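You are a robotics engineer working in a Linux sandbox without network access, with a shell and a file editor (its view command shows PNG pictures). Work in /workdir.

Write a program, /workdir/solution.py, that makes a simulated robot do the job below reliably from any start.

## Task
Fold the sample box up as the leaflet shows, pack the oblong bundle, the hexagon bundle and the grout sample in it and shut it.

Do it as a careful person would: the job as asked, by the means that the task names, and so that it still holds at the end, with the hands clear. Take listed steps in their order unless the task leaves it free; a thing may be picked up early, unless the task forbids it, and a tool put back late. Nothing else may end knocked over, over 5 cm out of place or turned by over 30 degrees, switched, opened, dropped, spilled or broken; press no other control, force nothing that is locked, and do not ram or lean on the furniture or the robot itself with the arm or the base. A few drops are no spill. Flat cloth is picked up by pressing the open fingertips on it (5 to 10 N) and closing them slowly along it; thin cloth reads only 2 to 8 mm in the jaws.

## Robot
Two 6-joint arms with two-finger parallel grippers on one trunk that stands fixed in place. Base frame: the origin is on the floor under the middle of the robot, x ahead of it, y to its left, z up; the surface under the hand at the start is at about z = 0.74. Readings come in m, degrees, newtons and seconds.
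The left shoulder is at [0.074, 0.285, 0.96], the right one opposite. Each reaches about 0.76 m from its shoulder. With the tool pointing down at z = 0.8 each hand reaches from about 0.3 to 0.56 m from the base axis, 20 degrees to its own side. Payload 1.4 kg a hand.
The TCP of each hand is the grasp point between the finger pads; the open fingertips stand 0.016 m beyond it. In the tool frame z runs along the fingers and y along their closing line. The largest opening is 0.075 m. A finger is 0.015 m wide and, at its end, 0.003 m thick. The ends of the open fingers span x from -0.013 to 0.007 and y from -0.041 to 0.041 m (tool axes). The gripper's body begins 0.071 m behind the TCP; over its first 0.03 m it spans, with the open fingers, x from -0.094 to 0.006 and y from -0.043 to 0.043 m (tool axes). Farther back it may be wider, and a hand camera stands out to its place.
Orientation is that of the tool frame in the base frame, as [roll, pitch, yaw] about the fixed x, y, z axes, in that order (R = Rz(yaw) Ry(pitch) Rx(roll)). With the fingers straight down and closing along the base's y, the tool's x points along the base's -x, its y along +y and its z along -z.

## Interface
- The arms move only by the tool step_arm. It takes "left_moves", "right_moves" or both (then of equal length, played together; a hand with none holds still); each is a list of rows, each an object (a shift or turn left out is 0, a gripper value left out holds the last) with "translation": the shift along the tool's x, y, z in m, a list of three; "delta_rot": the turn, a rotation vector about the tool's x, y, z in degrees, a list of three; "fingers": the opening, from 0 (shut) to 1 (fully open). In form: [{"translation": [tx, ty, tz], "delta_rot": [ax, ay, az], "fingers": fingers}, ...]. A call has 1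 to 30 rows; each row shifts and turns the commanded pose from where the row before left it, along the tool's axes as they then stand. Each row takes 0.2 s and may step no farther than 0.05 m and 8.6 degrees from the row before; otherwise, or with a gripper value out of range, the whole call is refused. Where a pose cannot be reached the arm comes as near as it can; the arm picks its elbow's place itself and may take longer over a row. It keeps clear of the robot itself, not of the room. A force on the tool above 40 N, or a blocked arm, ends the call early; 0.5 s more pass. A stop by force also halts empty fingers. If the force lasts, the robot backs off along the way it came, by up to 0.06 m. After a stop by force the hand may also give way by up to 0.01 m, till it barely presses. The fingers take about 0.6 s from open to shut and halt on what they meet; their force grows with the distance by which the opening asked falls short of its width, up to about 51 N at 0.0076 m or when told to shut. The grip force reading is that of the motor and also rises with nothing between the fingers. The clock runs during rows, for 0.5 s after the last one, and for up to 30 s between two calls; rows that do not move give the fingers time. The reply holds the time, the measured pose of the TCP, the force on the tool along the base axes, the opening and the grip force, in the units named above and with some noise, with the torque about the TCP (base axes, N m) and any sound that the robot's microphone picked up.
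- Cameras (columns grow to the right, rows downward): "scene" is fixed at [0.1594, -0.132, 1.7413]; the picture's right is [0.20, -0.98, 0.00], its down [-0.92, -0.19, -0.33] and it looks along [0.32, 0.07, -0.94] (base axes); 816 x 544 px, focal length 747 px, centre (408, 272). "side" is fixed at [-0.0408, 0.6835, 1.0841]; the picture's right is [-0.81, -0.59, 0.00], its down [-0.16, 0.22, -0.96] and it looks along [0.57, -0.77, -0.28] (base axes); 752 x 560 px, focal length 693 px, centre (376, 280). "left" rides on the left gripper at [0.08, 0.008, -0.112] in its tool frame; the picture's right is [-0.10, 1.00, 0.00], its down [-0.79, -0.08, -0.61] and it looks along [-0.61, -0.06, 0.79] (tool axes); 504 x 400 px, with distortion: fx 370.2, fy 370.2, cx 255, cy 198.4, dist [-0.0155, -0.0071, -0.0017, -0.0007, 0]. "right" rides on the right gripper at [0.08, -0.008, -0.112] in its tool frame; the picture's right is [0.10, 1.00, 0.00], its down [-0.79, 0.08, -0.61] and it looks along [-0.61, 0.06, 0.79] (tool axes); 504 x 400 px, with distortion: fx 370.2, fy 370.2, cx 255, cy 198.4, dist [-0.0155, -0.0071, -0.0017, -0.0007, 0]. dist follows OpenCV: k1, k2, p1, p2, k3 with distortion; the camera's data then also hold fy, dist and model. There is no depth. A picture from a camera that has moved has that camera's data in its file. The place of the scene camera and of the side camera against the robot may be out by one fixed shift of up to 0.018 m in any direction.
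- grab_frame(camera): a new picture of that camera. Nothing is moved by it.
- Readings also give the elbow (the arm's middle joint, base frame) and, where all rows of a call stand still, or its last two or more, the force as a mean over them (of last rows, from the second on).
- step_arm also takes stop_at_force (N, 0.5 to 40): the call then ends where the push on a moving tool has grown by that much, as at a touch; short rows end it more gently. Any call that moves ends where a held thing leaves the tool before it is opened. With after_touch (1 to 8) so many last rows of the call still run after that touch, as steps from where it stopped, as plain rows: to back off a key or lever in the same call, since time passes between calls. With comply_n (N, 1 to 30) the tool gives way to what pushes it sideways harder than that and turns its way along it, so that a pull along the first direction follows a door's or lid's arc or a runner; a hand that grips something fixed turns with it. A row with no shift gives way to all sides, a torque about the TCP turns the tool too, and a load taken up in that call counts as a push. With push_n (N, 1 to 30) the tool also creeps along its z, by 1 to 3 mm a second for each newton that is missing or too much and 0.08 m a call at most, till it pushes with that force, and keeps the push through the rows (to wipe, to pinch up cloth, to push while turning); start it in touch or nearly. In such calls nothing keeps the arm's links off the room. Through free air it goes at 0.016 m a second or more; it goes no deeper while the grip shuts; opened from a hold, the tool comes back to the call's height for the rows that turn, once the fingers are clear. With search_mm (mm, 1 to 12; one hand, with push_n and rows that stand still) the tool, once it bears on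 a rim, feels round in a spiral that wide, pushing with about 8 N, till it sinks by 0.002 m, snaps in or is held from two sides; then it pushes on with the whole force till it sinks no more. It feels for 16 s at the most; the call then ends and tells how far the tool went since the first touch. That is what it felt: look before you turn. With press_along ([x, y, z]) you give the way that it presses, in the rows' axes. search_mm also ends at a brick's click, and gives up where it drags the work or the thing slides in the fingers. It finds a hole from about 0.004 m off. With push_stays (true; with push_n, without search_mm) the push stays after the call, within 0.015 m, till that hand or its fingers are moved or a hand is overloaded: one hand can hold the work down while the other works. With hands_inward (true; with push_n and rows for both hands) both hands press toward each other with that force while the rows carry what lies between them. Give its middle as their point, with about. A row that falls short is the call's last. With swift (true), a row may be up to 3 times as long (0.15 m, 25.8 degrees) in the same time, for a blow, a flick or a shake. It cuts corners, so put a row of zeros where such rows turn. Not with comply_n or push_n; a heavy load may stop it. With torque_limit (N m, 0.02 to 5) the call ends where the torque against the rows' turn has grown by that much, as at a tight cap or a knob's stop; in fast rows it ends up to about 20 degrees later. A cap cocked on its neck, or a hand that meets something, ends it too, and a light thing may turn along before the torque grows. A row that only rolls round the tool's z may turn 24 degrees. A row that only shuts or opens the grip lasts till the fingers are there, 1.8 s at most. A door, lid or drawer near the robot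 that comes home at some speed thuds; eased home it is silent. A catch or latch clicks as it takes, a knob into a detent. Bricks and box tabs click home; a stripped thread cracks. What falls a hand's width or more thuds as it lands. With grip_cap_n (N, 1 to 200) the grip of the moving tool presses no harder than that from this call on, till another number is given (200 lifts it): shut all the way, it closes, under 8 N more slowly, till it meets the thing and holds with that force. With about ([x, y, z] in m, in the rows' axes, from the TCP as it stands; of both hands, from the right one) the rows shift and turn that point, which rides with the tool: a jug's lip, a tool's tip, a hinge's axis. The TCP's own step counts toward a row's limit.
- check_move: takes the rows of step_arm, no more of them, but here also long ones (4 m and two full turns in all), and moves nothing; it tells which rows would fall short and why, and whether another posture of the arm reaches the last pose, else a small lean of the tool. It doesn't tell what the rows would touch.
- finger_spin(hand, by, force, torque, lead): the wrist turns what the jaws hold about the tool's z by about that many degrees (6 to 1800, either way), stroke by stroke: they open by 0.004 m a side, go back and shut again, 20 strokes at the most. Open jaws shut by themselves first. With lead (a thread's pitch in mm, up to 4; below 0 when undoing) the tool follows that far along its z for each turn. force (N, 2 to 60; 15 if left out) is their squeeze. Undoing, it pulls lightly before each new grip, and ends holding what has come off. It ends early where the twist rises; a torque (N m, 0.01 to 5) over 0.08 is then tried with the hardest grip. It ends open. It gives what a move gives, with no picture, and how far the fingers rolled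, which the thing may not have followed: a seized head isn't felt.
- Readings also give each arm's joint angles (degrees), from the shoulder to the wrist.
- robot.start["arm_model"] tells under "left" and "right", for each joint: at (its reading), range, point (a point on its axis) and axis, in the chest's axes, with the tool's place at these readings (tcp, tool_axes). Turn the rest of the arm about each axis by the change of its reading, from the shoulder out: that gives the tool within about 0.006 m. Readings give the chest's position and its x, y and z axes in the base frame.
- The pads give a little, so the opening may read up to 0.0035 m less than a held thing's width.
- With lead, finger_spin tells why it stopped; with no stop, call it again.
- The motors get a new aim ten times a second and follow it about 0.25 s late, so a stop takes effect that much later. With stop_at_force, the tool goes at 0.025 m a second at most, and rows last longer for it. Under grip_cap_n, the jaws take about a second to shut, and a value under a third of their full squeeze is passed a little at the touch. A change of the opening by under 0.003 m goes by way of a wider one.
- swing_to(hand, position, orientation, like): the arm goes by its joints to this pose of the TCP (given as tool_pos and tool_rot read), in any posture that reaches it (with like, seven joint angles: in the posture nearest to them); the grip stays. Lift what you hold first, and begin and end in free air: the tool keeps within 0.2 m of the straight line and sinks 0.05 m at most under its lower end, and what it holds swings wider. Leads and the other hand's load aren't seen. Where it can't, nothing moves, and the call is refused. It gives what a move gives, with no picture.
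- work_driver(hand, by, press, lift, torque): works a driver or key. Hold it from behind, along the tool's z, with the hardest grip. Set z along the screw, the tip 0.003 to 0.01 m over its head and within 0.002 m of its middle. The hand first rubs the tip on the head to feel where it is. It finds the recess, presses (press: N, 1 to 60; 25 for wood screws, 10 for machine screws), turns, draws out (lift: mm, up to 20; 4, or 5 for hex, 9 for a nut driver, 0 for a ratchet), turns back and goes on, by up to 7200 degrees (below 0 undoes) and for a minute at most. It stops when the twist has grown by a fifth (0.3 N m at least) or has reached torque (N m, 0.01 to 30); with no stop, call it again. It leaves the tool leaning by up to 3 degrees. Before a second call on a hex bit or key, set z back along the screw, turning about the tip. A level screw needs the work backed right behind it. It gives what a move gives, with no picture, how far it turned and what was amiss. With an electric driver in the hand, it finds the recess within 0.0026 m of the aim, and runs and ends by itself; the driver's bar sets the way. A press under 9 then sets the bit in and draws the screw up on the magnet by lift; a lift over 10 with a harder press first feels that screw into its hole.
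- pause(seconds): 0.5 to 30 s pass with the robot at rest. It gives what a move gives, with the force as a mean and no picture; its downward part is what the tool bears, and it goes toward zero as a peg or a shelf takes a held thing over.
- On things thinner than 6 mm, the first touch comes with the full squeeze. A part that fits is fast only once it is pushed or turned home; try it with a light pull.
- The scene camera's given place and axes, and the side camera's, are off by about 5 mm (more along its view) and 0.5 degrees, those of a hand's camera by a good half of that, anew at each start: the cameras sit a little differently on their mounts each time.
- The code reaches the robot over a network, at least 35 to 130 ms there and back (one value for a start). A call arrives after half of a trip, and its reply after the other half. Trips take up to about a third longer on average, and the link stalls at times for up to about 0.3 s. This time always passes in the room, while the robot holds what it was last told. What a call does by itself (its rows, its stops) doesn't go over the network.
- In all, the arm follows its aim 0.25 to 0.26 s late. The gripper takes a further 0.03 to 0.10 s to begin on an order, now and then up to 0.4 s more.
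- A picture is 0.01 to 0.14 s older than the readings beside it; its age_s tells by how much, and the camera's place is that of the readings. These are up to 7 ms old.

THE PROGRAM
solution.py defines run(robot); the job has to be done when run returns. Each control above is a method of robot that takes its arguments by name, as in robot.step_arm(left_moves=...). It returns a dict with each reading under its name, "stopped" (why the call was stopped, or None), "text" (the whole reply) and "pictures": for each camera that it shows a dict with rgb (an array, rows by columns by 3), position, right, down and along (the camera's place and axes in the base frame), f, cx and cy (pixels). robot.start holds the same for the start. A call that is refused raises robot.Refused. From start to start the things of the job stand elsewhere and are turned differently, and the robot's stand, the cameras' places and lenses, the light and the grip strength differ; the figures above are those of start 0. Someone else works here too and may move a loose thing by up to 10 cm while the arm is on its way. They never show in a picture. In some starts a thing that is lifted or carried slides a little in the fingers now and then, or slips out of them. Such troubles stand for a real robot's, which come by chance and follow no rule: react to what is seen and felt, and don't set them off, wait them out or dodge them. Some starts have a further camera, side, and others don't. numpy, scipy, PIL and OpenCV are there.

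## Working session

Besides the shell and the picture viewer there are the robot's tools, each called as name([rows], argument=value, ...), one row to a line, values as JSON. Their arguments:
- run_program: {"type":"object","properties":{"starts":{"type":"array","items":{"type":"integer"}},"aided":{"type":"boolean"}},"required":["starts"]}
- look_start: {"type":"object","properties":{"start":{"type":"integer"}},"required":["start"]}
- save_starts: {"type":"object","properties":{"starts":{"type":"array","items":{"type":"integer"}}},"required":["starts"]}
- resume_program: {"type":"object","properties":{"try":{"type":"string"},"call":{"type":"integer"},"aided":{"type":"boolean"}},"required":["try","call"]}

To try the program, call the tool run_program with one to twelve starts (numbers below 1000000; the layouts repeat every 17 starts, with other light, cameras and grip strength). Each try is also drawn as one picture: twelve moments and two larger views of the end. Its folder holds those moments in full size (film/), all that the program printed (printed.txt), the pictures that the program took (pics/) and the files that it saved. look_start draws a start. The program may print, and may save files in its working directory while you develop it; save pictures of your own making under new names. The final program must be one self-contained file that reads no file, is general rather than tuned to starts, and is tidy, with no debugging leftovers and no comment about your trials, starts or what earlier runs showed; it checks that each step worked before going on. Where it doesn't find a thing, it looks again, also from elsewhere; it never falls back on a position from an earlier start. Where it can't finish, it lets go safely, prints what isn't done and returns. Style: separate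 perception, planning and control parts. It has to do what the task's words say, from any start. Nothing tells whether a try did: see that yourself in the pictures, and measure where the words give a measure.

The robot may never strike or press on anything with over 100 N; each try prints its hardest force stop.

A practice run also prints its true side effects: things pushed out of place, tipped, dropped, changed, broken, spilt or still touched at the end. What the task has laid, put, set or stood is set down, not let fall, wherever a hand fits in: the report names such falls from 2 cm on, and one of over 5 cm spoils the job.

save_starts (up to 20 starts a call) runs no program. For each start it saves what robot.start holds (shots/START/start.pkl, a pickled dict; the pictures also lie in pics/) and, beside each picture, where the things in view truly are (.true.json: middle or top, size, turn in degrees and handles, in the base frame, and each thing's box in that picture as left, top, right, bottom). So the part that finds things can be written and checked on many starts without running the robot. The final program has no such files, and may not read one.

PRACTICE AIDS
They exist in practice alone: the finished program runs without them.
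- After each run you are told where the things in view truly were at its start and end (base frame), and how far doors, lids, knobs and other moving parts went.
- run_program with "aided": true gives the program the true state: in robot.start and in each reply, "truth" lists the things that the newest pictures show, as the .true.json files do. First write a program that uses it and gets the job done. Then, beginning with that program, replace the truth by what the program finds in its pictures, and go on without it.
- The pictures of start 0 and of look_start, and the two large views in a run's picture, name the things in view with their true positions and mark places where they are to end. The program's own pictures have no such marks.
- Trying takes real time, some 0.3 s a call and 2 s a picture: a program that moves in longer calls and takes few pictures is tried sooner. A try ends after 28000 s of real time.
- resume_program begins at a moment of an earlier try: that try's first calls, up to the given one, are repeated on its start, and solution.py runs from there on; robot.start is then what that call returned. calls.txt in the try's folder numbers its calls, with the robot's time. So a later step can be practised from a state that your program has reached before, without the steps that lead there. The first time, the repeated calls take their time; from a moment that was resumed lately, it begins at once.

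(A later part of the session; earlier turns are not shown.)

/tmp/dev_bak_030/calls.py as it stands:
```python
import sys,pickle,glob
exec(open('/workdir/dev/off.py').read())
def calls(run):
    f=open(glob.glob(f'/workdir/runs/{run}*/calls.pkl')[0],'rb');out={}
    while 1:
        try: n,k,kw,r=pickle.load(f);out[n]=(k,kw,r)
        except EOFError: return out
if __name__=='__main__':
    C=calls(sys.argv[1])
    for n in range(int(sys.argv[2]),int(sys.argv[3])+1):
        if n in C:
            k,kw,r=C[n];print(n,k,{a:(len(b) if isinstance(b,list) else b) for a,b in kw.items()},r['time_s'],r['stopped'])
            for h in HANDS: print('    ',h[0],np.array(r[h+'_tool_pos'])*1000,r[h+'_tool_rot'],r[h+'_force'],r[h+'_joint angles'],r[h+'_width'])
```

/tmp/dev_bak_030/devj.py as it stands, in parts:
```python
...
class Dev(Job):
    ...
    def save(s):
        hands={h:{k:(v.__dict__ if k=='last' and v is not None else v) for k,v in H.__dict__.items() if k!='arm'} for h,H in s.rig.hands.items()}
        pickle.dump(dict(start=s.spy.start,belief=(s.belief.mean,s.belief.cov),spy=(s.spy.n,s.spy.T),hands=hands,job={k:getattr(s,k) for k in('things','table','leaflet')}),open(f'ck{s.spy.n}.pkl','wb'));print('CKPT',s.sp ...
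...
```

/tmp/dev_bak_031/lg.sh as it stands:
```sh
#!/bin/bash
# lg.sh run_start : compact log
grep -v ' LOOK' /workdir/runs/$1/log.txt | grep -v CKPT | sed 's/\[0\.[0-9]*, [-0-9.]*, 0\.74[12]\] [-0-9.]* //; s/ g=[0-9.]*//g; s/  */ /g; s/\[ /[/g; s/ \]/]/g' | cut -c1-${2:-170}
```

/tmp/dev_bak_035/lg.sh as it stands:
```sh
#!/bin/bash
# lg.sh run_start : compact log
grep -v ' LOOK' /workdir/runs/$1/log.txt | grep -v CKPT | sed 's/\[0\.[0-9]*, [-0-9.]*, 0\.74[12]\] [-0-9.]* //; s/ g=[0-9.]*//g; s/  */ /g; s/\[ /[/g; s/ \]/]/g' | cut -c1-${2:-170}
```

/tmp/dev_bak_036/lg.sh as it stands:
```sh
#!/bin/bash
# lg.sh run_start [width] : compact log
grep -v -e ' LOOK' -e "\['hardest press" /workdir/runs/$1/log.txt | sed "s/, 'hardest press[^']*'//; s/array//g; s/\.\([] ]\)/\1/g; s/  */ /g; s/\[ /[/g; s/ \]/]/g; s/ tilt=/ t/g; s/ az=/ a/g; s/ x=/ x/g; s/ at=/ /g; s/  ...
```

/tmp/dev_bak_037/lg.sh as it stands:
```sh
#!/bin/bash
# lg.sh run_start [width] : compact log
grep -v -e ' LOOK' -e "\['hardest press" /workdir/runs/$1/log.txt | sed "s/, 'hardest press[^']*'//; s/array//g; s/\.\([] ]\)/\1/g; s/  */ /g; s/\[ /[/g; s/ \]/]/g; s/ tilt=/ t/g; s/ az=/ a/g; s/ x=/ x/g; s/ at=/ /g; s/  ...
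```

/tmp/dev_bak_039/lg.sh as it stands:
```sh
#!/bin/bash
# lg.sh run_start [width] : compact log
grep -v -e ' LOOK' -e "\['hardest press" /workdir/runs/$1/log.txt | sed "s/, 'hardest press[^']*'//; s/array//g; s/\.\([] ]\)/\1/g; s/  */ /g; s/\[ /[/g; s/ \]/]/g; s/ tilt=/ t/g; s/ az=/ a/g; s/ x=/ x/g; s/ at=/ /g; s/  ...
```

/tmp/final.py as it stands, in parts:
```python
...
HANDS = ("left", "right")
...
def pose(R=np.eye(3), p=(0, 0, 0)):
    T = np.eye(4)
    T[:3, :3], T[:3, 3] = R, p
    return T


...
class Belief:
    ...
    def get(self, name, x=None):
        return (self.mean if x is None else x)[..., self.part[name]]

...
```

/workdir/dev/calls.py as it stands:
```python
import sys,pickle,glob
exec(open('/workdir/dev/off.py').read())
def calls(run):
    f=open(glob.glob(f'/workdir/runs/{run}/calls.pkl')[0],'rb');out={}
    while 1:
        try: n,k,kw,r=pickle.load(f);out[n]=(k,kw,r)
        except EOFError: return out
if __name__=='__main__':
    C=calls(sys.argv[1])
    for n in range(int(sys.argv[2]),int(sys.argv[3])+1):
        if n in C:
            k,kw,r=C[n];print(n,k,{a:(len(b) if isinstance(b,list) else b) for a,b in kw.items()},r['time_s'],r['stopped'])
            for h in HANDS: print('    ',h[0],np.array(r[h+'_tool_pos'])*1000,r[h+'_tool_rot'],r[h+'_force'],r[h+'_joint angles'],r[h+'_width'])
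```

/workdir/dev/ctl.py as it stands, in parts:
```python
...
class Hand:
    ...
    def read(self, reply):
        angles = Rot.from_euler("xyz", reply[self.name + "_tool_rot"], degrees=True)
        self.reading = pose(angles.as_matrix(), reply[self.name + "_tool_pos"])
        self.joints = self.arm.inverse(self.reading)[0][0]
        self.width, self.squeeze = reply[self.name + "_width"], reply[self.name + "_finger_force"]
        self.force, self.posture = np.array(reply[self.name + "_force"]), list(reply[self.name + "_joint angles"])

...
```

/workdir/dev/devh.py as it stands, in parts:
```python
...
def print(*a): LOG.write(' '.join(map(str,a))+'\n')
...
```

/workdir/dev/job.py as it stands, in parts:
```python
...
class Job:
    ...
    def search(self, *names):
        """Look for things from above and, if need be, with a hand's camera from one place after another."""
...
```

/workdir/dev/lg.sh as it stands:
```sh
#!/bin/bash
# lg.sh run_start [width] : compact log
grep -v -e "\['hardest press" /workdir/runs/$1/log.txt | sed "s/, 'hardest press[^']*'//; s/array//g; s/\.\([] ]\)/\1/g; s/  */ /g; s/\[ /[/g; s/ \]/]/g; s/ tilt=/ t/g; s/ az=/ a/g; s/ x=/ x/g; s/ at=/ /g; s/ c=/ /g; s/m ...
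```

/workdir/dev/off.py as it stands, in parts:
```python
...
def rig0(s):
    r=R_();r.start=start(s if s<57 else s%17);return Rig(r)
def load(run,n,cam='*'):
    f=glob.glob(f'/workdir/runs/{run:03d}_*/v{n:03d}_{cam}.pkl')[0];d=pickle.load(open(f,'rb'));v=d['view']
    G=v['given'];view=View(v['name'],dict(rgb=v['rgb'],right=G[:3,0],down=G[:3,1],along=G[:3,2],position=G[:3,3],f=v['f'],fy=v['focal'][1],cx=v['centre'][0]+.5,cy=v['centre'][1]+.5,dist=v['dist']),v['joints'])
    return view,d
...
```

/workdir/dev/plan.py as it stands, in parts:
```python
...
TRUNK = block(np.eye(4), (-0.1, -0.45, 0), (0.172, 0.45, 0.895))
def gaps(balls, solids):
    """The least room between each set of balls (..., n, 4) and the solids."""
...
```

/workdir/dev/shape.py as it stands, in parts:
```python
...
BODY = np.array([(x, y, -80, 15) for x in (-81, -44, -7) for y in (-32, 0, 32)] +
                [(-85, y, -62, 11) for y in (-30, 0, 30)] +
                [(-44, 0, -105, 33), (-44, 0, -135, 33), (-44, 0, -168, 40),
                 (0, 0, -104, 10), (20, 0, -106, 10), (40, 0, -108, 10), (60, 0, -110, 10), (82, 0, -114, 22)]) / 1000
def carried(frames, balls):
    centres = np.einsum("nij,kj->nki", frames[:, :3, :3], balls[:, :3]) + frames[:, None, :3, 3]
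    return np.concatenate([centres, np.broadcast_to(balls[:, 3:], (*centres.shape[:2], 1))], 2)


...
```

```bash
cd /workdir; for s in 110 114 115 116 117 118 127 144; do echo "== $s"; dev/lg.sh 048_start$s 150 | grep -v -e '^P ' -e '^ ' -e '^[0-9]* L ' -e '^DONE'; dev/lg.sh 048_start$s 120 | grep -e "stopped" -e " tuck "; done; dev/lg.sh 048_start110 | awk '/^P [0-9]* tuck/{p=1} p' | tail -42
```

```text
== 110
The box is folded, packed and shut.
 >> 462 ['stopped in row 2 (right hand): the held thing left the tool']
 >> 472 ['stopped in row 4 (right hand): FORCE at 40 N']
P 905 tuck 2.10 r 2.03 -30.0 t28 a-180 x180 | l 0.07 -30.0 t12 a120 x-150
== 114
The box is folded, packed and shut.
 >> 445 ['stopped in row 4 (right hand): the held thing left the tool']
P 908 tuck 2.02 r 1.95 -30.0 t28 a-180 x180 | l 0.07 -30.0 t12 a120 x-150
== 115
moving the samples aside: it is not where it was
the left arm's command is uncertain: it found no way there; nothing moved
The box is folded, packed and shut.
 >> 431 ['stopped in row 2 (right hand): the held thing left the tool']
 >> 440 ['stopped in row 6 (right hand): the held thing left the tool']
P 925 tuck 2.28 r 2.21 -30.0 t28 a-180 x180 | l 0.07 -30.0 t12 a120 x-150
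== 116
the far side: its edge did not come up
the near wing: no way to reach the near wing
The box is folded, packed and shut.
 >> 558 ['stopped in row 3 (left hand): FORCE at 40 N']
P 938 tuck 2.42 r 2.35 -30.0 t28 a-180 x180 | l 0.07 -30.0 t12 a120 x-150
== 117
the near wing: a move was stopped: out of reach
The box is folded, packed and shut.
 >> 470 ['stopped in row 1 (right hand): the held thing left the tool']
 >> 474 ['stopped in row 4 (right hand): the held thing left the tool']
the near wing: a move was stopped: out of reach
P 979 tuck 0.83 r 0.75 0.0 t21 a-180 x180 | l 0.08 0.0 t12 a60 x-151
== 118
The box is folded, packed and shut.
P 1006 tuck 1.41 r 1.33 0.0 t28 a-180 x180 | l 0.08 0.0 t12 a60 x-151
== 127
The box is folded, packed and shut.
 >> 112 ['stopped in row 2 (right hand): FORCE at 40 N']
 >> 458 ['stopped in row 2 (right hand): the held thing left the tool']
 >> 473 ['stopped in row 4 (right hand): FORCE at 40 N']
P 915 tuck 2.04 r 1.97 -30.0 t28 a-180 x180 | l 0.07 -30.0 t12 a120 x-150
== 144
The box is folded, packed and shut.
 >> 438 ['stopped in row 6 (right hand): the held thing left the tool']
 >> 476 ['stopped in row 3 (left hand): FORCE at 40 N']
P 905 tuck 2.02 r 1.95 -30.0 t28 a-180 x180 | l 0.07 -30.0 t12 a120 x-150
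 926 107/224 at -31 80 170 FF [-0.4 -0.7 0.8] miss 1 -0 1 w75 | 61 25 73
 928 122/224 at -31 65 170 FF [-0.4 -0.6 0.7] miss 1 0 1 w75 | 61 26 78
 930 137/224 at -31 51 168 FF [-0.4 -0.6 0.5] miss 1 -0 -0 w75 | 61 28 81
 932 152/224 at -32 36 165 FF [-0.4 -0.6 0.4] miss 2 -0 -1 w75 | 61 28 86
 934 167/224 at -32 23 160 FF [-0.4 -0.5 0.3] miss 2 -1 -1 w75 | 61 30 90
 936 182/224 at -32 11 151 FF [-0.4 -0.4 0.1] miss 2 -2 -0 w75 | 61 36 90
 938 197/224 at -32 2 143 FF [-0.4 -0.3 0] miss 2 -5 -2 w75 | 61 42 nan
 941 209/224 at -32 -8 133 FF [-0.3 -0.5 -0.2] miss 2 -2 -0 w75 | 61 49 nan
 944 224/224 at -31 -17 122 FF [-0.3 -0.5 -0.2] miss 1 -3 -2 w75 | 61 55 nan
 947 224/224 at -31 -18 121 FF [-0.2 -0.6 -0.4] miss 1 -1 -0 w75 | 61 56 nan
 951 over top=91 2
956 L lrs 43-0 70-2 102-0 box 5 -3 -1 back=91/90 lid=55/56
 960 7/82 at -33 -77 119 FF [-0 -0.4 -1.6] miss 3 5 3 w53 | 62 60 90
 962 10/82 at -34 -73 117 FF [-0.3 0.4 -1.3] miss 4 3 2 w53 | 68 60 90
 964 17/82 at -35 -66 112 FF [-0.5 1.6 -1.4] miss 5 0 2 w49 | 81 62 88
 966 24/82 at -36 -59 111 FF [-0.6 3 -1.1] miss 6 -1 -0 w44 | 97 62 88
 968 31/82 at -35 -47 111 FF [-0.6 4.5 -0.5] miss 5 -5 -2 w38 | 120 60 88
 970 34/82 at -35 -45 109 FF [-0.5 4.1 -0.5] miss 5 -9 -3 w38 | 122 58 88
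 972 35/82 at -34 -46 108 FF [-0.4 3.2 -0.5] miss 4 -8 -3 w38 | 122 58 88
 974 37/82 at -34 -48 106 FF [-0.2 2.6 -0.8] miss 4 -6 -3 w38 | 121 59 88
 976 38/82 at -34 -49 104 FF [-0.1 2 -0.9] miss 4 -5 -2 w39 | 121 60 88
 978 40/82 at -34 -51 100 FF [0 1.6 -1] miss 4 -5 -0 w39 | 120 62 88
 980 45/82 at -34 -53 96 FF [-0.1 1.7 -0.7] miss 4 -4 -1 w39 | 120 64 88
 982 50/82 at -34 -55 90 FF [-0.1 1.7 -0.5] miss 4 -4 -0 w39 | 120 66 88
 984 56/82 at -35 -55 85 FF [-0.2 1.8 -0.1] miss 5 -4 -1 w39 | 120 68 88
 986 61/82 at -35 -57 81 FF [-0.3 1.9 0.2] miss 5 -4 -1 w39 | 120 70 88
 988 67/82 at -35 -57 76 FF [-0.3 2 0.5] miss 5 -5 -2 w38 | 120 72 88
 990 71/82 at -35 -58 73 FF [-0.4 1.9 0.7] miss 5 -4 -3 w38 | 120 74 88
 992 75/82 at -35 -58 68 FF [-0.2 1.9 0.5] miss 5 -4 -2 w38 | 120 76 87
 994 80/82 at -35 -59 64 FF [-0.1 1.9 0.5] miss 5 -4 -3 w39 | 120 78 87
 996 82/82 at -35 -59 61 FF [-0.1 1.8 0.4] miss 5 -4 -2 w39 | 120 78 87
 998 82/82 at -35 -59 60 FF [-0 1.8 0.2] miss 5 -3 -1 w39 | 120 79 87
 1001 tucked back=87 flap=120 lid=79 top=91 2 l: w=0.0 [-0 1 1] r: w=38.6 [5 -3 -1]
 1003 8/23 at -36 -41 63 FF [-0 -0.1 -3.4] miss 6 3 6 w59 | 90 89 88
 1005 10/23 at -37 -41 63 FF [-0.9 -0.4 -1.5] miss 7 3 5 w59 | 90 89 88
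 1007 14/23 at -38 -40 61 FF [-1.4 -0.4 -0.3] miss 8 2 3 w59 | 89 91 87
 1009 21/23 at -38 -40 56 FF [-1.7 -0.4 0.2] miss 8 2 1 w59 | 87 93 88
 1011 23/23 at -38 -40 54 FF [-1.7 -0.3 0.3] miss 8 2 1 w59 | 86 94 88
 1014 pressed back=88 flap=86 lid=94 top=91 2 l: w=0.0 [-5 -1 2] r: w=59.1 [8 2 0]
1023 L lrs 145-2 135-0 160-1 box 5 -4 -1 back=87 lid=90/94
DONE shutting the lid 1023 t=1136 cpu=71
The box is folded, packed and shut.
```

```bash
cd /workdir; for s in 110 118 117; do dev/lg.sh 048_start$s | awk '/^P [0-9]* tuck/{p=1} p' | grep " L "; done; ls runs/048_start110/o*.jpg | tail -9;  python3 - <<'E'
import gzip,pickle,glob,sys
sys.path.insert(0,'/workdir/dev')
exec(open('/workdir/dev/off.py').read())
from PIL import Image
M=Image.new('RGB',(1512,800))
for i,(r,k) in enumerate((('048_start110',-2),('048_start117',-2))):
    W=pickle.load(gzip.open(sorted(glob.glob(f'/workdir/runs/{r}/w*.pkl.gz'))[k]));print(W.keys())
    for v in W['views']:
        nm=v['name'] if isinstance(v,dict) else getattr(v,'name',None)
        print(type(v),nm)
E
cat dev/devh.py | sed -n 20,49p | cut -c1-260
```

```text
910 L lrs 101-0 90-16 112-3 box 5 -4 -1 
956 L lrs 43-0 70-2 102-0 box 5 -3 -1 back=91/90 lid=55/56
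1023 L lrs 145-2 135-0 160-1 box 5 -4 -1 back=87 lid=90/94
1011 L lrs 0-0 106-7 119-1 box -7 -6 -1 
1058 L lrs 66-0 91-1 67-3 box -7 -6 -1 back=91/90 lid=55/55
1125 L lrs 82-2 166-10 105-1 box -8 -6 -1 back=86 lid=89/93
985 L lrs 0-0 107-17 90-0 box -1 5 1 top=89/81 inner=90/98
1032 L lrs 71-4 78-3 70-1 box -2 5 1 top=89/81 inner=90/98 back=91/90 lid=54/55
1087 L lrs 132-0 133-1 135-0 box 0 4 1 top=89/81 inner=90/98 back=87 lid=90/92
runs/048_start110/o0910_left.jpg
runs/048_start110/o0910_right.jpg
runs/048_start110/o0910_scene.jpg
runs/048_start110/o0956_left.jpg
runs/048_start110/o0956_right.jpg
runs/048_start110/o0956_scene.jpg
runs/048_start110/o1023_left.jpg
runs/048_start110/o1023_right.jpg
runs/048_start110/o1023_scene.jpg
dict_keys(['views', 'before', 'after', 'truth', 'locked', 'mounts'])
<class 'dict'> left
<class 'dict'> right
<class 'dict'> scene
dict_keys(['views', 'before', 'after', 'truth', 'locked', 'mounts'])
<class 'dict'> left
<class 'dict'> right
<class 'dict'> scene
            if r.get('pictures'): s.note(r)
            if 'time_s' in r: s.r=r;pickle.dump((s.n,k,kw,{a:b for a,b in r.items() if a not in('pictures','text')}),CALLS);CALLS.flush()
            known=('time_s','tool_pos','tool_rot','force','torque','width','joint','elbow','chest','taken','stops so far','hardest press','head pan')
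            extra=[l for l in r['text'].split('\n') if not any(k in l.split(':')[0] for k in known)]
            if k=='check_move' and 'fall short' not in r['text']: extra=[]
            if extra or r.get('stopped'): print('  >>',s.n,extra)
            return r
        return f
def status(rig,tag='',*hands):
    B=inv(rig.belief.box())
    for h in hands or HANDS:
        H=rig.hands[h]
        if H.last is None: continue
        print(f"{rig.robot.n} t={rig.robot.r['time_s']} {tag} {h[0]} tip",1000*apply(B@rig.tool(h),[0,0,TIP]),'miss',1000*B[:3,:3]@rig.miss(h),'dq',H.aimed-H.joints,'F',B[:3,:3]@H.force,'w %.1f'%(1000*H.width))
def overlay(belief,view):
    im=view.rgb.copy();o=Outline(belief,view,belief.mean,~EDGES.family(()))
    for p,r in zip(o.pixels,o.rim): cv2.circle(im,tuple(np.round(p).astype(int).tolist()),0,(255,0,0) if r else (0,255,255),-1)
    return im
LAST=[]
def TRACE(*a): LAST[:]=a
short=lambda c:''.join(w[0] for w in c.split()) if ' ' in c else c
def record(rig,views,before,T):
    spy=rig.robot;b=rig.belief
    for v in views: cv2.imwrite(f'o{spy.n:04d}_{v.name}.jpg',overlay(b,v)[...,::-1],[cv2.IMWRITE_JPEG_QUALITY,92])
    pickle.dump(dict(views=[{**{k:x for k,x in v.__dict__.items() if k in('name','joints','rgb','given','f','centre','focal','dist','size')},'kind':np.int8(v.kind),'table':v.table,'cast':rig.casts[v.name][1]} for v in views],before=before,after=(b.mean,b.cov),
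    t=T.get('sample box');box=''
    if t:
        e=b.get('box')-[*1000*np.array(t['centre'][:2]),t['yaw']];box='box %d %d %d'%tuple(np.round(e))+(' TILT %d'%t['tilt'] if t['tilt']>1 else '')
    ang=' '.join(f"{short(c)}={b.angle(c):.0f}"+(f"/{T[c]['now']:.0f}" if c in T else '')+('~%d'%b.spread(c)[0] if b.spread(c)>5 else '') for c in CREASES if before[1][b.part[c],b.part[c]]>2.9**2 or c in T and abs(T[c]['now']-b.angle(c))>(6 if c in b.locked el
    print(spy.n,'LOOK',''.join(v.name[0] for v in views),' '.join('%d-%d'%p for p in zip(*LAST[1])),('AMISS %.1f'%LAST[0] if LAST[0]>1 else '')+'*'*(LAST[2]-1),box,ang)
```

```bash
cd /workdir; python3 - <<'E'
from PIL import Image
M=Image.new('RGB',(1512,800))
fs=['047_start110/pics/1106_left.png','047_start110/pics/1107_right.png','047_start110/pics/1108_scene.png','048_start110/o0956_left.jpg','048_start110/o0956_right.jpg','048_start110/o0956_scene.jpg']
for i,f in enumerate(fs):
    im=Image.open('runs/'+f).convert('RGB')
    if 'scene' in f: im=im.crop((340,230,640,468)).resize((504,400),Image.LANCZOS)
    M.paste(im,(i%3*504,i//3*400))
M.save('/tmp/m.png')
E
cat runs/047_start110/pics/1107_right.json | tr -d ' \n'; echo; grep -h -A12 " over " runs/04[4-8]_*/log.txt | grep -e "/8[0-9] at" | awk '{print}' | sed 's/\[/ /;s/\]/ /' | awk '{f=sqrt($8^2+$9^2+$10^2); if(f>5.5) print f, $0}' | sort -n | tail -8
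```

```text
{"position":[0.2599,-0.1346,0.9369],"right":[0.0604,0.9981,0.0127],"down":[0.424,-0.0371,0.9049],"along":[0.9036,-0.0493,-0.4255],"f":370.2,"cx":255.0,"cy":198.4,"fy":370.2,"dist":[-0.0155,-0.0071,-0.0017,-0.0007,0],"model":"radial","age_s":0.035}
5.6356    1045 40/83 at -3 -52 105 FF   0.6  4.6 -3.2  miss 3 -3 -4 w36 | 116 64 87
5.67274    1029 62/82 at -42 -61 81 FF   1.5  4.7 -2.8  miss 12 0 -2 w38 | 108 75 88
6.07124    1031 69/82 at -42 -62 74 FF   1.8  4.9 -3.1  miss 12 1 -2 w37 | 107 77 88
6.30872    1047 43/83 at -4 -55 100 FF   1.   4.6 -4.2  miss 4 -2 -3 w36 | 115 66 88
6.54599    1049 50/83 at -4 -58 93 FF   1.2  4.6 -4.5  miss 4 -1 -2 w36 | 112 69 88
6.54905    1051 57/83 at -4 -60 88 FF   1.2  4.7 -4.4  miss 4 0 -3 w36 | 112 71 88
```

View /tmp/m.png

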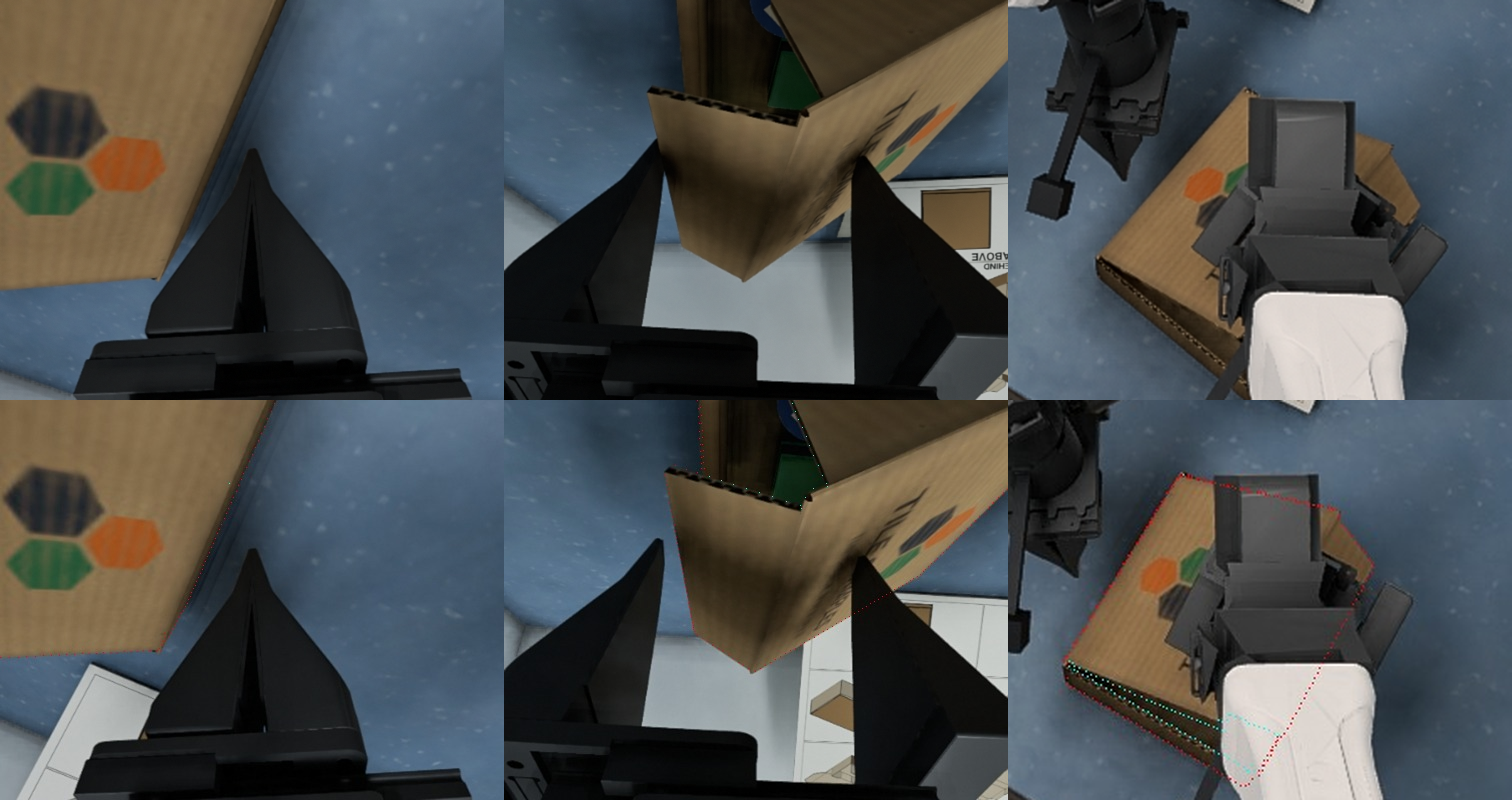

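```bash
cd /workdir; sed -n 406,489p dev/plan.py; sed -n '/^def crease_moment/,/^$/p' dev/model.py; for d in runs/04[4-8]_*; do [ -f $d/log.txt ] && grep -B1 "DONE the flap" $d/log.txt | grep -o "flap=[0-9/]*"; done | tr '\n' ' '; cat dev/sim.py | tail -22
```

```text
def pinching(axes, frame, spot):
    """Tool poses that hold a panel's spot between the fingertips, with these axes in the flat blank."""
    return frame @ tool_poses(axes, spot + CARD / 2 * Z)


def plan_pinch(scene, crease, states, jaws=JAWS, twist=np.eye(4), shifts=(), pitches=range(-36, 37, 9), count=12):
    """Hands that come down over a standing panel, perhaps askew, and hold it through these states or shifts of the box."""
    fold, depth = FOLDS[crease], 0.02
    grips = np.array([aim(-fold.outward, s * fold.along) @ turn(Y, pitch) for s in (-1, 1) for pitch in pitches])
    axes, place = np.repeat(grips, len(fold.places), 0), np.tile(fold.places, len(grips))
    spots = fold.edge - depth * fold.outward + np.outer(place, fold.along)
    first, *frames = [panel_frames({**scene.angles, **state})[fold.panel] for state in [{}] + states]
    keys = np.stack([pinching(axes, first @ twist, spots + out * fold.outward) for out in (depth + 0.025, 0)] +
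                    [pinching(axes, frame, spots) for frame in frames + [shift @ first for shift in shifts]], 1)
    met = [crease] + [name for name in fold.family if scene.angles[name] < 20]
    checks = [(jaws, None, ()), (jaws, None, met)] + [(CARD, state, met) for state in states]
    checks += [(JAWS, None, PANELS)] * len(shifts)
    return options(scene, keys, checks, (axes[:, :, 2] @ fold.along) ** 2, list(zip(axes, spots)), count=count)


def ear_states(ear, first, goal, count):
    """An ear swings round while its side leans out enough to keep it off the floor."""
    return [{ear: angle, PANELS[ear][0]: 87} for angle in np.linspace(first, goal, count)]


def plan_ear(scene, ear):
    """A worker that pinches an ear and turns it, a holder, how far ahead of the ear the jaws start, and their goal."""
    fold, best = FOLDS[ear], (np.inf, None, None, 0, 0)
    spots = grid((-0.05, 0, 0.05), (-0.165, -0.11, -0.055, 0, 0.055, 0.11, 0.165))
    for goal, lead in [(150, 0), (150, 22), (150, 44)] + [(110, 0)] * (scene.angles[ear] < 40):
        dearer = lead / 60 + (150 - goal) / 14
        states = ear_states(ear, scene.angles[ear] + lead, goal, 5)
        twist = about(fold.edge + np.mean(fold.places) * fold.along + CARD / 2 * Z, PANELS[ear][2], lead)
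        workers = plan_pinch(scene, ear, states, ear_jaws(lead), twist, pitches=range(-20, 21, 5))
        if workers and workers[0].cost + dearer < best[0]:
            cost, worker, holder = best_pair(scene, workers, holders(scene, spots, states[::2], workers), lambda worker, holder: float(
                shortfall(-np.linalg.norm(holder.made_of[:2] - worker.keys[4][:2, 3]), -0.35, -0.15)))
            best = min(best, (cost + dearer, worker, holder, lead, goal), key=lambda plan: plan[0])
    return best


def ear_jaws(lead):
    return JAWS + 0.0007 * lead


def standing_walls(angles):
    return [wall for wall in SIDES if angles[wall] > 55]


def draggers(scene, shifts):
    """Open hands that press both fingertips on the flat blank and drag it through these shifts."""
    level = np.array([turn(Z, yaw) @ aim(-Z, X) @ turn(Y, pitch) for yaw in range(0, 360, 15) for pitch in range(-24, 25, 8)])
    spots = at_height(grid((-0.025, 0, 0.025), (-0.035, 0, 0.035)), CARD)
    axes, tips = np.repeat(level, len(spots), 0), np.tile(spots, (len(level), 1))
    down = tool_poses(axes, tips + 0.0062 * np.abs(axes[:, 2:, 0]) * Z)
    keys = np.stack([raised(down, HOVER), down] + [shift @ down for shift in shifts], 1)
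    borne = np.min([scene.on_table(apply(scene.box @ shift, tips)) for shift in [np.eye(4), *shifts]], 0)
    cost = (tilt_of(axes) / 45) ** 2 + shortfall(borne, 0.05, 0.07) - 4 * tips[:, 1]
    checks = [(OPEN, None, ())] + [(OPEN, None, ("table", *PANELS))] * (1 + len(shifts))
    return options(scene, keys, checks, cost, tips, count=1, presses=[(1, DRAG_PRESS), (-1, DRAG_PRESS)])


def plan_slide(scene, goal):
    """A hand that slides the box to this pose, by a standing wall if it has one."""
    shifts, walls = [inv(scene.box) @ blend(scene.box, goal, share) for share in (0.5, 1)], standing_walls(scene.angles)
    if not walls:
        return best_alone(draggers(scene, shifts))
    return best_alone(option for wall in walls for option in plan_pinch(scene, wall, [{}], shifts=shifts, count=1))


def lifting_states(now, count):
    """The lid is lifted by its flap, which opens a little so that the hand need not lean so far."""
    return [{**now, "back": now["back"] + (52 - now["back"]) * share, "lid": now["lid"] + 10 * min(3 * share, 1),
             "flap": now["flap"] - 6 * share} for share in np.linspace(0, 1, count)]


def plan_lid_lift(scene):
    """A worker that pinches the flap and lifts the lid by it, and a holder."""
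    states = lifting_states(scene.angles, 3)
    workers = plan_pinch(scene, "flap", states)
    return best_pair(scene, workers, holders(scene, grid((-0.04, 0, 0.04), (-0.02, 0.015, 0.05)), states[::2], workers),
                     lambda worker, holder: 6 * (0.05 - holder.made_of[1]))


def crease_moment(crease, angle, rest):
    """What it takes (N m) to hold a crease at this angle: it springs at first, then gives at an even moment."""
    _, _, axis, ring = PANELS[crease]
    return np.ptp(ring @ axis[:2]) * (1.15 + 0.003 * angle) * np.clip((angle - rest) / (0.79 * rest + 13), 0, 1)

flap=66/64 flap=64/65 flap=63/62 flap=63/62 flap=60/59 flap=61/60 flap=63/62 flap=66/64 flap=64/62 flap=63/62 flap=64/63 flap=55/53 flap=61/61 flap=64/62 flap=66/66 flap=64/63 flap=61/60             g=standing(st)[0];tag='@%d,%d,%d%s'%(st[0]*100+.5,round(st[1]*100),st[2],'' if plan_slide(sc,g)[1] else '!2legs');sc.box=g
            for n in sc.things:
                if n in packed: sc.things[n]=g@packed[n]
        out.append('%s %.1f%s'%(''.join(x[0] for x in w.split()) if ' ' in w else w,f(sc),tag));sc.angles.update({k.replace('_',' '):v for k,v in after.items()})
    packed={}
    for c in sorted(('near','far'),key=lambda c:fold_cost(c,162)(sc)): do(c,fold_cost(c,162),2,**{c:87})
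    for e in ('near front ear','far front ear','near back ear','far back ear'): do(e,lambda sc:plan_ear(sc,e)[0],1.5,**{e:85})
    do('front',fold_cost('front',72),2,front=33,top=7,inner=12)
    do('roll',lambda sc:plan_roll(sc)[0],1,front=90,top=81,inner=98)
    for c in ('far wing','near wing'): do(c,fold_cost(c,162),2,**{c:98})
    do("flap",fold_cost("flap",112),2,flap=60)
    do('lid',lambda sc:plan_lid_lift(sc)[0],1.6,back=16,lid=2)
    do('back',fold_cost('back',92),2,back=48,lid=5)
    for n in ITEMS:
        c,pick,put=plan_packing(sc,n)
        if c>2.5: park(n);c,pick,put=plan_packing(sc,n)
        out.append('pack %s %.1f'%(n[0],c))
        if pick: sc.things[n]=sc.box@put.made_of;packed[n]=put.made_of
    do("shut",shutting_cost,1.8,**RAISED);do("shut",lambda sc:plan_tuck(sc)[0],2.0)
    print(s,'%ds'%(time.time()-t0),'; '.join(out),flush=True)
if __name__=='__main__':
    for s in sys.argv[1:]: walk(int(s))
```

```bash
cd /workdir; dev/lg.sh 048_start115 200 | grep -B6 -A3 "uncertain"; echo; dev/lg.sh 048_start116 190 | grep -B12 -A3 "no way to reach"| grep -v " L "; echo; dev/lg.sh 048_start117 190 | grep -B10 -A4 "was stopped: out of" | grep -v " L "
```

```text
612 L lrs 60-1 84-0 140-0 box -13 -6 -1 nw=23/22
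P 614 near wing 2.64 r 0.71 200.0 t24 a-112 x-62 | l 0.52 [48 200 3] t24 a90 x125
620 L rls 49-1 107-6 125-0 box -13 -6 -1 
 642 over inner=96 nw=168 2 l: w=0.1 [2 -7 3] r: w=0.0 [1 5 3]
 >> 645 ['right OOR: row 6 (row 6: the arm would meet the other arm; short by 0.006 m and 0.0 degrees)']
 >> 648 ['right OOR: row 6 (row 6: the arm would meet the other arm; short by 0.014 m and 0.0 degrees)']
the left arm's command is uncertain: it found no way there; nothing moved
654 L lrs 123-0 128-0 128-7 box -14 -6 -1 nw=106/101
DONE the near wing 654 t=831 cpu=55
P 654 lift flap 27 0.05 l 0.05 [-22 260 3] t7 a164 x-172 | -

 642 rolled 2 l: w=57.4 [2 -1 1]
 >> 650 ["right hand would fall short: row 14, 15 (row 14: the arm would meet the robot's body; short by 0.047 m and 0.0 degrees; no clear posture reaches the last pose from here; it does wi
 >> 651 ["right hand would fall short: row 14, 15 (row 14: the arm would meet the robot's body; short by 0.047 m and 0.0 degrees; no clear posture reaches the last pose from here; it does wi
 >> 652 ["right hand would fall short: row 14, 15 (row 14: the arm would meet the robot's body; short by 0.047 m and 0.0 degrees; no clear posture reaches the last pose from here; it does wi
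 >> 653 ["right hand would fall short: row 14, 15 (row 14: the arm would meet the robot's body; short by 0.047 m and 0.0 degrees; no clear posture reaches the last pose from here; it does wi
 >> 654 ["right hand would fall short: row 14 (row 14: the arm would meet the robot's body; short by 0.045 m and 0.0 degrees; no clear posture reaches the last pose from here; it does with t
 >> 655 ["right hand would fall short: row 14, 15 (row 14: the arm would meet the robot's body; short by 0.047 m and 0.0 degrees; no clear posture reaches the last pose from here; it does wi
 >> 656 ["right hand would fall short: row 14, 15 (row 14: the arm would meet the robot's body; short by 0.047 m and 0.0 degrees; no clear posture reaches the last pose from here; it does wi
P 656 near wing inf - | -
the near wing: no way to reach the near wing
P 664 near wing 2.65 r 0.93 200.0 t24 a-112 x-62 | l 0.20 [20 225 3] t12 a60 x-89

 613 rolled 2 l: w=47.6 [-2 -1 7]
 623 rolled 2 l: w=48.3 [-3 -1 7]
 633 rolled 2 l: w=47.5 [-4 -1 7]
 643 rolled 2 l: w=50.3 [7 -5 5]
P 651 near wing 2.06 r 0.97 200.0 t24 a-112 x-62 | l 0.62 [20 225 3] t24 a60 x-85
 >> 653 ['right OOR: row 27 (row 27: the arm would meet the other arm; short by 0.008 m and 4.0 degrees)']
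the near wing: a move was stopped: out of reach
P 661 slide [47 -7 0] 1 0.07 r 0.07 [-122 0 0] t9 a86 x-90 | -
 670 pinched 2 r: w=2.2 [-2 -2 2]
```

```bash
cd /workdir/dev; sed -n 236,312p plan.py; sed -n 8,20p devh.py | cut -c1-200; ./lg.sh 048_start116 190 | grep -B14 -A3 "no way to reach"| grep -e " L " -e "^P"; grep -m1 ">> 650" ../runs/048_start116/log.txt;  ./lg.sh 048_start116 190 | grep "^P.*slide" | tail -2
```

```text
class Fold:
    """A panel that is pushed round or pinched near a place on its free edge."""

    def __init__(self, crease, panel, edge, outward, places, depth=0.014, roll=29):
        self.crease, self.panel, self.places, self.depth, self.roll = crease, panel, places, depth, roll
        self.edge, self.outward = np.array([*edge, 0.0]), np.array([*outward, 0.0])
        self.along = np.abs(np.cross(self.outward, Z))
        self.family = [n for n, carried in zip(PANELS, EDGES.carried_by[crease]) if carried]

    def states(self, now, over, count):
        """The creases as the panel is pushed round; those between it and the pushed edge give a little."""
        start, between = now[self.crease], self.family[1:self.family.index(self.panel) + 1]
        return [{**now, self.crease: x, **{name: now[name] + 11 * min((x - start) / 15, 1) for name in between}}
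                for x in np.linspace(start, over, count)]

    def corner(self, angles, place):
        return apply(panel_frames(angles)[self.panel], self.edge + np.multiply.outer(place, self.along))

    def berth(self, angles):
        """How far outside the edge the fingers come down, and from how high: the lid's flap may hang over it."""
        edge = self.corner(angles, 0.0)
        end = FOLDS["flap"].corner(angles, 0.0) if self.panel == "lid" else edge
        return 0.011 + 1.3 * max((end - edge) @ self.outward + 0.006 * (self.panel == "lid"), 0), max(end[2] + 0.025, HOVER)

    def at_edge(self, axes, angles, place, depth):
        """Fingertip places that bring the fingers' side against the edge, with their end this far below it."""
        corner = self.corner(angles, place)
        return corner - (1 - self.along) * leading(axes, -self.outward, min(depth, max(corner[..., 2].min() - 0.001, 0)))

    def on_face(self, axes, angles, place, depth, tips=None):
        """Fingertip places that touch the outer face; or, for given places, how deep they would sink into it."""
        frame, ring = panel_frames(angles)[self.panel], PANELS[self.panel][3]
        spot = self.edge - depth * self.outward + np.multiply.outer(place, self.along) if tips is None else \
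            apply(inv(frame), tips)
        points = np.einsum("nij,mj->nmi", frame[:3, :3].T @ axes, SHUT_FINGERS) + spot[:, None]
        over = ((points[..., :2] > ring.min(0) + 0.001) & (points[..., :2] < ring.max(0) - 0.001)).all(2)
        over &= (points - self.edge) @ self.outward < -0.001
        sunk = np.where(over, points[..., 2], -1).max(1)
        return apply(frame, spot - sunk[:, None] * Z) if tips is None else sunk

    def tips(self, axes, angles, place, depth):
        """Fingertip places that touch the panel without sliding on it as it turns."""
        face = self.on_face(axes, angles, place, depth)
        if (panel_frames(angles)[self.panel][:3, :3] @ self.outward) @ self.outward < -0.2:
            return face
        edge = self.at_edge(axes, angles, place, depth)
        return np.where((self.on_face(axes, angles, place, depth, edge) > 0.001)[:, None], face, edge)

    def normal(self, angles):
        return panel_frames(angles)[self.panel][:3, 2]

    def ramp(self, axes):
        """By how many degrees the fingers' leading side slopes up under a low edge."""
        low, high = (leading(axes, -self.outward, up) for up in (0.006, 0.02))
        return np.degrees(np.arctan2((high - low) @ self.outward, 0.014))

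    def push(self, angles, rest, ramp):
        """The force that holds the panel at these angles, no steeper than friction on the fingers allows."""
        way, steepest = self.normal(angles), np.radians(ramp + 20)
        if way[2] > np.sin(steepest):
            way = np.sin(steepest) * Z - np.cos(steepest) * self.outward
        frames, (_, point, axis, _) = panel_frames(angles), PANELS[self.crease]
        arm = apply(frames[self.panel], self.edge - self.depth / 2 * self.outward) - apply(frames[self.crease], [*point, 0])
        lever = np.cross(arm, way) @ frames[self.crease][:3, :3] @ axis
        return way * crease_moment(self.crease, angles[self.crease], rest) / max(lever, 0.02)


FOLDS = {"flap": Fold("flap", "flap", (0, FLAP_END), (0, 1), (-0.045, 0, 0.045)),
         "front": Fold("front", "inner", (0, INNER_END), (0, -1), (-0.015, 0.015), 0.016, 34),
         "back": Fold("back", "lid", (0, FLAP_V + CARD / 2), (0, 1), (-0.05, 0, 0.05), 0.022)}
for _side, _s in (("near", -1), ("far", 1)):
    FOLDS[_side] = Fold(_side, _side, (_s * (HALF_U + WALL), 0), (_s, 0), (-0.055, 0, 0.055), 0.016)
    _name = _side + " wing"
    FOLDS[_name] = Fold(_name, _name, (_s * WING_END, 0), (_s, 0), (0.2, 0.225, 0.248), 0.012)
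    for _name, _t in ((_side + " front ear", -1), (_side + " back ear", 1)):
        FOLDS[_name] = Fold(_name, _name, (_s * 0.141, 0), (_s, 0), (_t * 0.108, _t * 0.116))

CALLS=open('calls.pkl','wb')
class Spy:
    """dev wrapper: counts calls, keeps truth and a record"""
    def __init__(s,robot):
        s.robot=robot;s.start=robot.start;s.Refused=robot.Refused;s.n=0;s.T={};s.fresh={};s.r=robot.start;s.note(robot.start);s.rig=None;s.pics=0
    def note(s,r):
        s.fresh={}
        for t in r.get('truth') or []:
            n=t['name'].replace('sample box ','');s.T[TN.get(n,n)]=t;s.fresh[TN.get(n,n)]=t
    def __getattr__(s,k):
        def f(**kw):
            r=getattr(s.robot,k)(**kw);s.n+=1
            if r.get('pictures'): s.note(r)
627 L lrs 79-0 0-0 104-8 box 6 -10 -2 
P 627 lift near wing 27 0.06 l 0.06 [-62 248 3] t7 a106 x82 | -
632 L rls 79-0 73-0 114-0 box 6 -10 -2 
635 L ls 41-1 116-0 box 6 -10 -2 
648 L lrs 56-1 78-0 104-5 box 6 -11 -2 nw=21/22
P 656 near wing inf - | -
663 L lrs 108-0 122-0 122-0 box 6 -11 -2 nbe=87/88 nw=24/22 fbe=88/88 fw=102/99
P 664 near wing 2.65 r 0.93 200.0 t24 a-112 x-62 | l 0.20 [20 225 3] t12 a60 x-89
669 L rls 68-0 86-0 117-0 box 6 -11 -2 
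  >> 650 ["right hand would fall short: row 14, 15 (row 14: the arm would meet the robot's body; short by 0.047 m and 0.0 degrees; no clear posture reaches the last pose from here; it does with the tool turned by [25.0, 11.0, 12.0] degrees about the base axes)"]
P 520 slide [43 -1 40] 1 0.00 l 0.00 [-122 55 0] t0 a-180 x90 | -
P 615 slide [43 -7 0] 1 0.00 l 0.00 [-122 55 0] t1 a-180 x90 | -
```

```bash
cd /workdir/dev; cat shape.py | head -30; cat > an10.py <<'E'
import sys,re
exec(open('/workdir/dev/calls.py').read().split("if __name__")[0])
# for check_move refusals and passes: least gap of the commanded hand to the trunk
for run in sys.argv[1:]:
    C=calls(run);rig=rig0(0);cmd={h:None for h in HANDS};log=open(f'/workdir/runs/{run}/log.txt').read()
    for n in sorted(C):
        k,kw,r=C[n]
        m=re.search(rf">> {n} (.*)",log);txt=m.group(1) if m else ''
        for h in HANDS:
            H=rig.hands[h]
            if 'left_tool_pos' in r: H.read(r)
            if h+'_moves' in kw and cmd[h] is not None:
                T=cmd[h];Ts=[]
                for row in kw[h+'_moves']:
                    T=T@pose(Rot.from_rotvec(row['delta_rot'],degrees=True).as_matrix(),row['translation']);Ts.append(T)
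                b=carried(np.array(Ts),BODY);g=gaps(b,[TRUNK]);i=g.argmin()
                body="robot's body" in txt and h in txt[:12]
                if body or g[i]<0.012:
                    j=gaps(b[i][:,None],[TRUNK]).argmin();print(run,n,k[:5],h[0],'BODY' if body else '-',i+1,'%.0f'%(1000*g[i]),1000*BODY[j],(1000*b[i,j,:3]).round())
                if k=='step_arm': cmd[h]=T
            if cmd[h] is None or r.get('stopped') or k=='swing_to' or 'out of reach' in txt: cmd[h]=H.reading
E
python3 an10.py 048_start116 048_start115 048_start110 045_start25 048_start118 | awk '{k=$1$3$4$5$7; if(k!=p)print; p=k}' | head -40
```

```text
# ----------------------------------------------------------------------------- shapes, as balls (x, y, z, radius)

def finger_balls(width):
    balls = []
    for up, count in ((2.5, 3), (11, 4), (21, 4), (34, 4), (50, 4), (68, 4)):
        thick = 2.3 + 0.16 * up + 0.21 * max(up - 28, 0)
        radius = thick / 2 + 1
        for x in np.linspace(-6 - 0.78 * up + radius, 7.5 + 0.03 * up - radius, count):
            balls += [(x, side * (500 * width + thick / 2), 1000 * TIP - up, radius) for side in (-1, 1)]
    return np.array(balls) / 1000


BODY = np.array([(x, y, -80, 15) for x in (-81, -44, -7) for y in (-32, 0, 32)] +
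                [(-85, y, -62, 11) for y in (-30, 0, 30)] +
                [(-44, 0, -105, 33), (-44, 0, -135, 33), (-44, 0, -168, 40),
                 (0, 0, -104, 10), (20, 0, -106, 10), (40, 0, -108, 10), (60, 0, -110, 10), (82, 0, -114, 22)]) / 1000


def carried(frames, balls):
    centres = np.einsum("nij,kj->nki", frames[:, :3, :3], balls[:, :3]) + frames[:, None, :3, 3]
    return np.concatenate([centres, np.broadcast_to(balls[:, 3:], (*centres.shape[:2], 1))], 2)


def hand_balls(tools, width):
    return carried(tools, np.vstack([finger_balls(width), BODY]))


def thing_balls(name):
048_start116 237 step_ r - 3 6 [  82.    0. -114.   22.] [200. -71. 905.]
048_start116 238 step_ r - 1 5 [  82.    0. -114.   22.] [199. -71. 899.]
048_start116 253 step_ r - 1 10 [  82.    0. -114.   22.] [204. -69. 914.]
048_start116 254 step_ r - 3 9 [  82.    0. -114.   22.] [203. -70. 896.]
048_start116 576 step_ r - 1 12 [-81.  32. -80.  15.] [199. 136. 804.]
048_start116 586 step_ r - 5 9 [-81.  32. -80.  15.] [196. 132. 801.]
048_start116 589 step_ r - 1 12 [-81.  32. -80.  15.] [199. 135. 803.]
048_start116 608 step_ r - 10 9 [-81.  32. -80.  15.] [196. 132. 801.]
048_start116 610 step_ r - 1 12 [-81.  32. -80.  15.] [199. 139. 815.]
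048_start116 672 step_ r - 3 4 [-81.  32. -80.  15.] [191. 158. 858.]
048_start116 673 step_ r - 3 6 [-81.  32. -80.  15.] [193. 157. 843.]
048_start115 64 step_ r - 2 8 [ -44.    0. -168.   40.] [220. -28. 941.]
048_start115 74 step_ r - 3 11 [ -44.    0. -168.   40.] [223. -27. 944.]
048_start115 624 step_ r - 1 12 [-81.  32. -80.  15.] [199. 169. 867.]
045_start25 642 step_ r - 3 7 [ -44.    0. -168.   40.] [219. 100. 930.]
045_start25 652 step_ r - 1 11 [ -44.    0. -168.   40.] [223.  99. 946.]
048_start118 391 step_ r - 9 11 [-85.  30. -62.  11.] [191.  42. 917.]
048_start118 397 step_ r - 2 7 [-85.  30. -62.  11.] [190.  44. 892.]
048_start118 398 step_ r - 1 9 [-85.  30. -62.  11.] [192.  43. 861.]
```

```bash
cd /workdir/dev; head -19 sim.py; nproc; cat > an11.py <<'E'
import sys
exec(open('/workdir/dev/sim.py').read().split("def walk")[0])
E
```

```text
# offline walk through all steps: python3 dev/sim.py layouts...
exec(open('/workdir/dev/off.py').read())
import time
def fold_cost(c,over):
    def f(sc):
        l=plan_lift(sc,c)[0] if sc.angles[c]<5 else 0
        return l+plan_fold(sc,c,FOLDS[c].states({**sc.angles,c:max(14,sc.angles[c])},over,5))[0] if np.isfinite(l) else l
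    return f
def walk(s):
    sc=scene0(s);out=[];t0=time.time()
    def park(n):
        c,pick,put=plan_parking(sc,n)
        if pick: sc.things[n]=sc.box@put.made_of
        out.append('park %s %.1f %s'%(n[0],c,pick and (pick.hand[0],round(tilt_of(pick.keys[1])),*(sc.things[n][:2,3]*100).round().astype(int).tolist())))
    for n in sorted(ITEMS,key=lambda n:np.linalg.norm(sc.things[n][:2,3]-WORK_MIDDLE)):
        if np.linalg.norm(sc.things[n][:2,3]-WORK_MIDDLE)<.36: park(n)
    def do(w,f,good,**after):
        st=plan_stand(sc,w,f,good);tag=''
        if st is not None:
2
```

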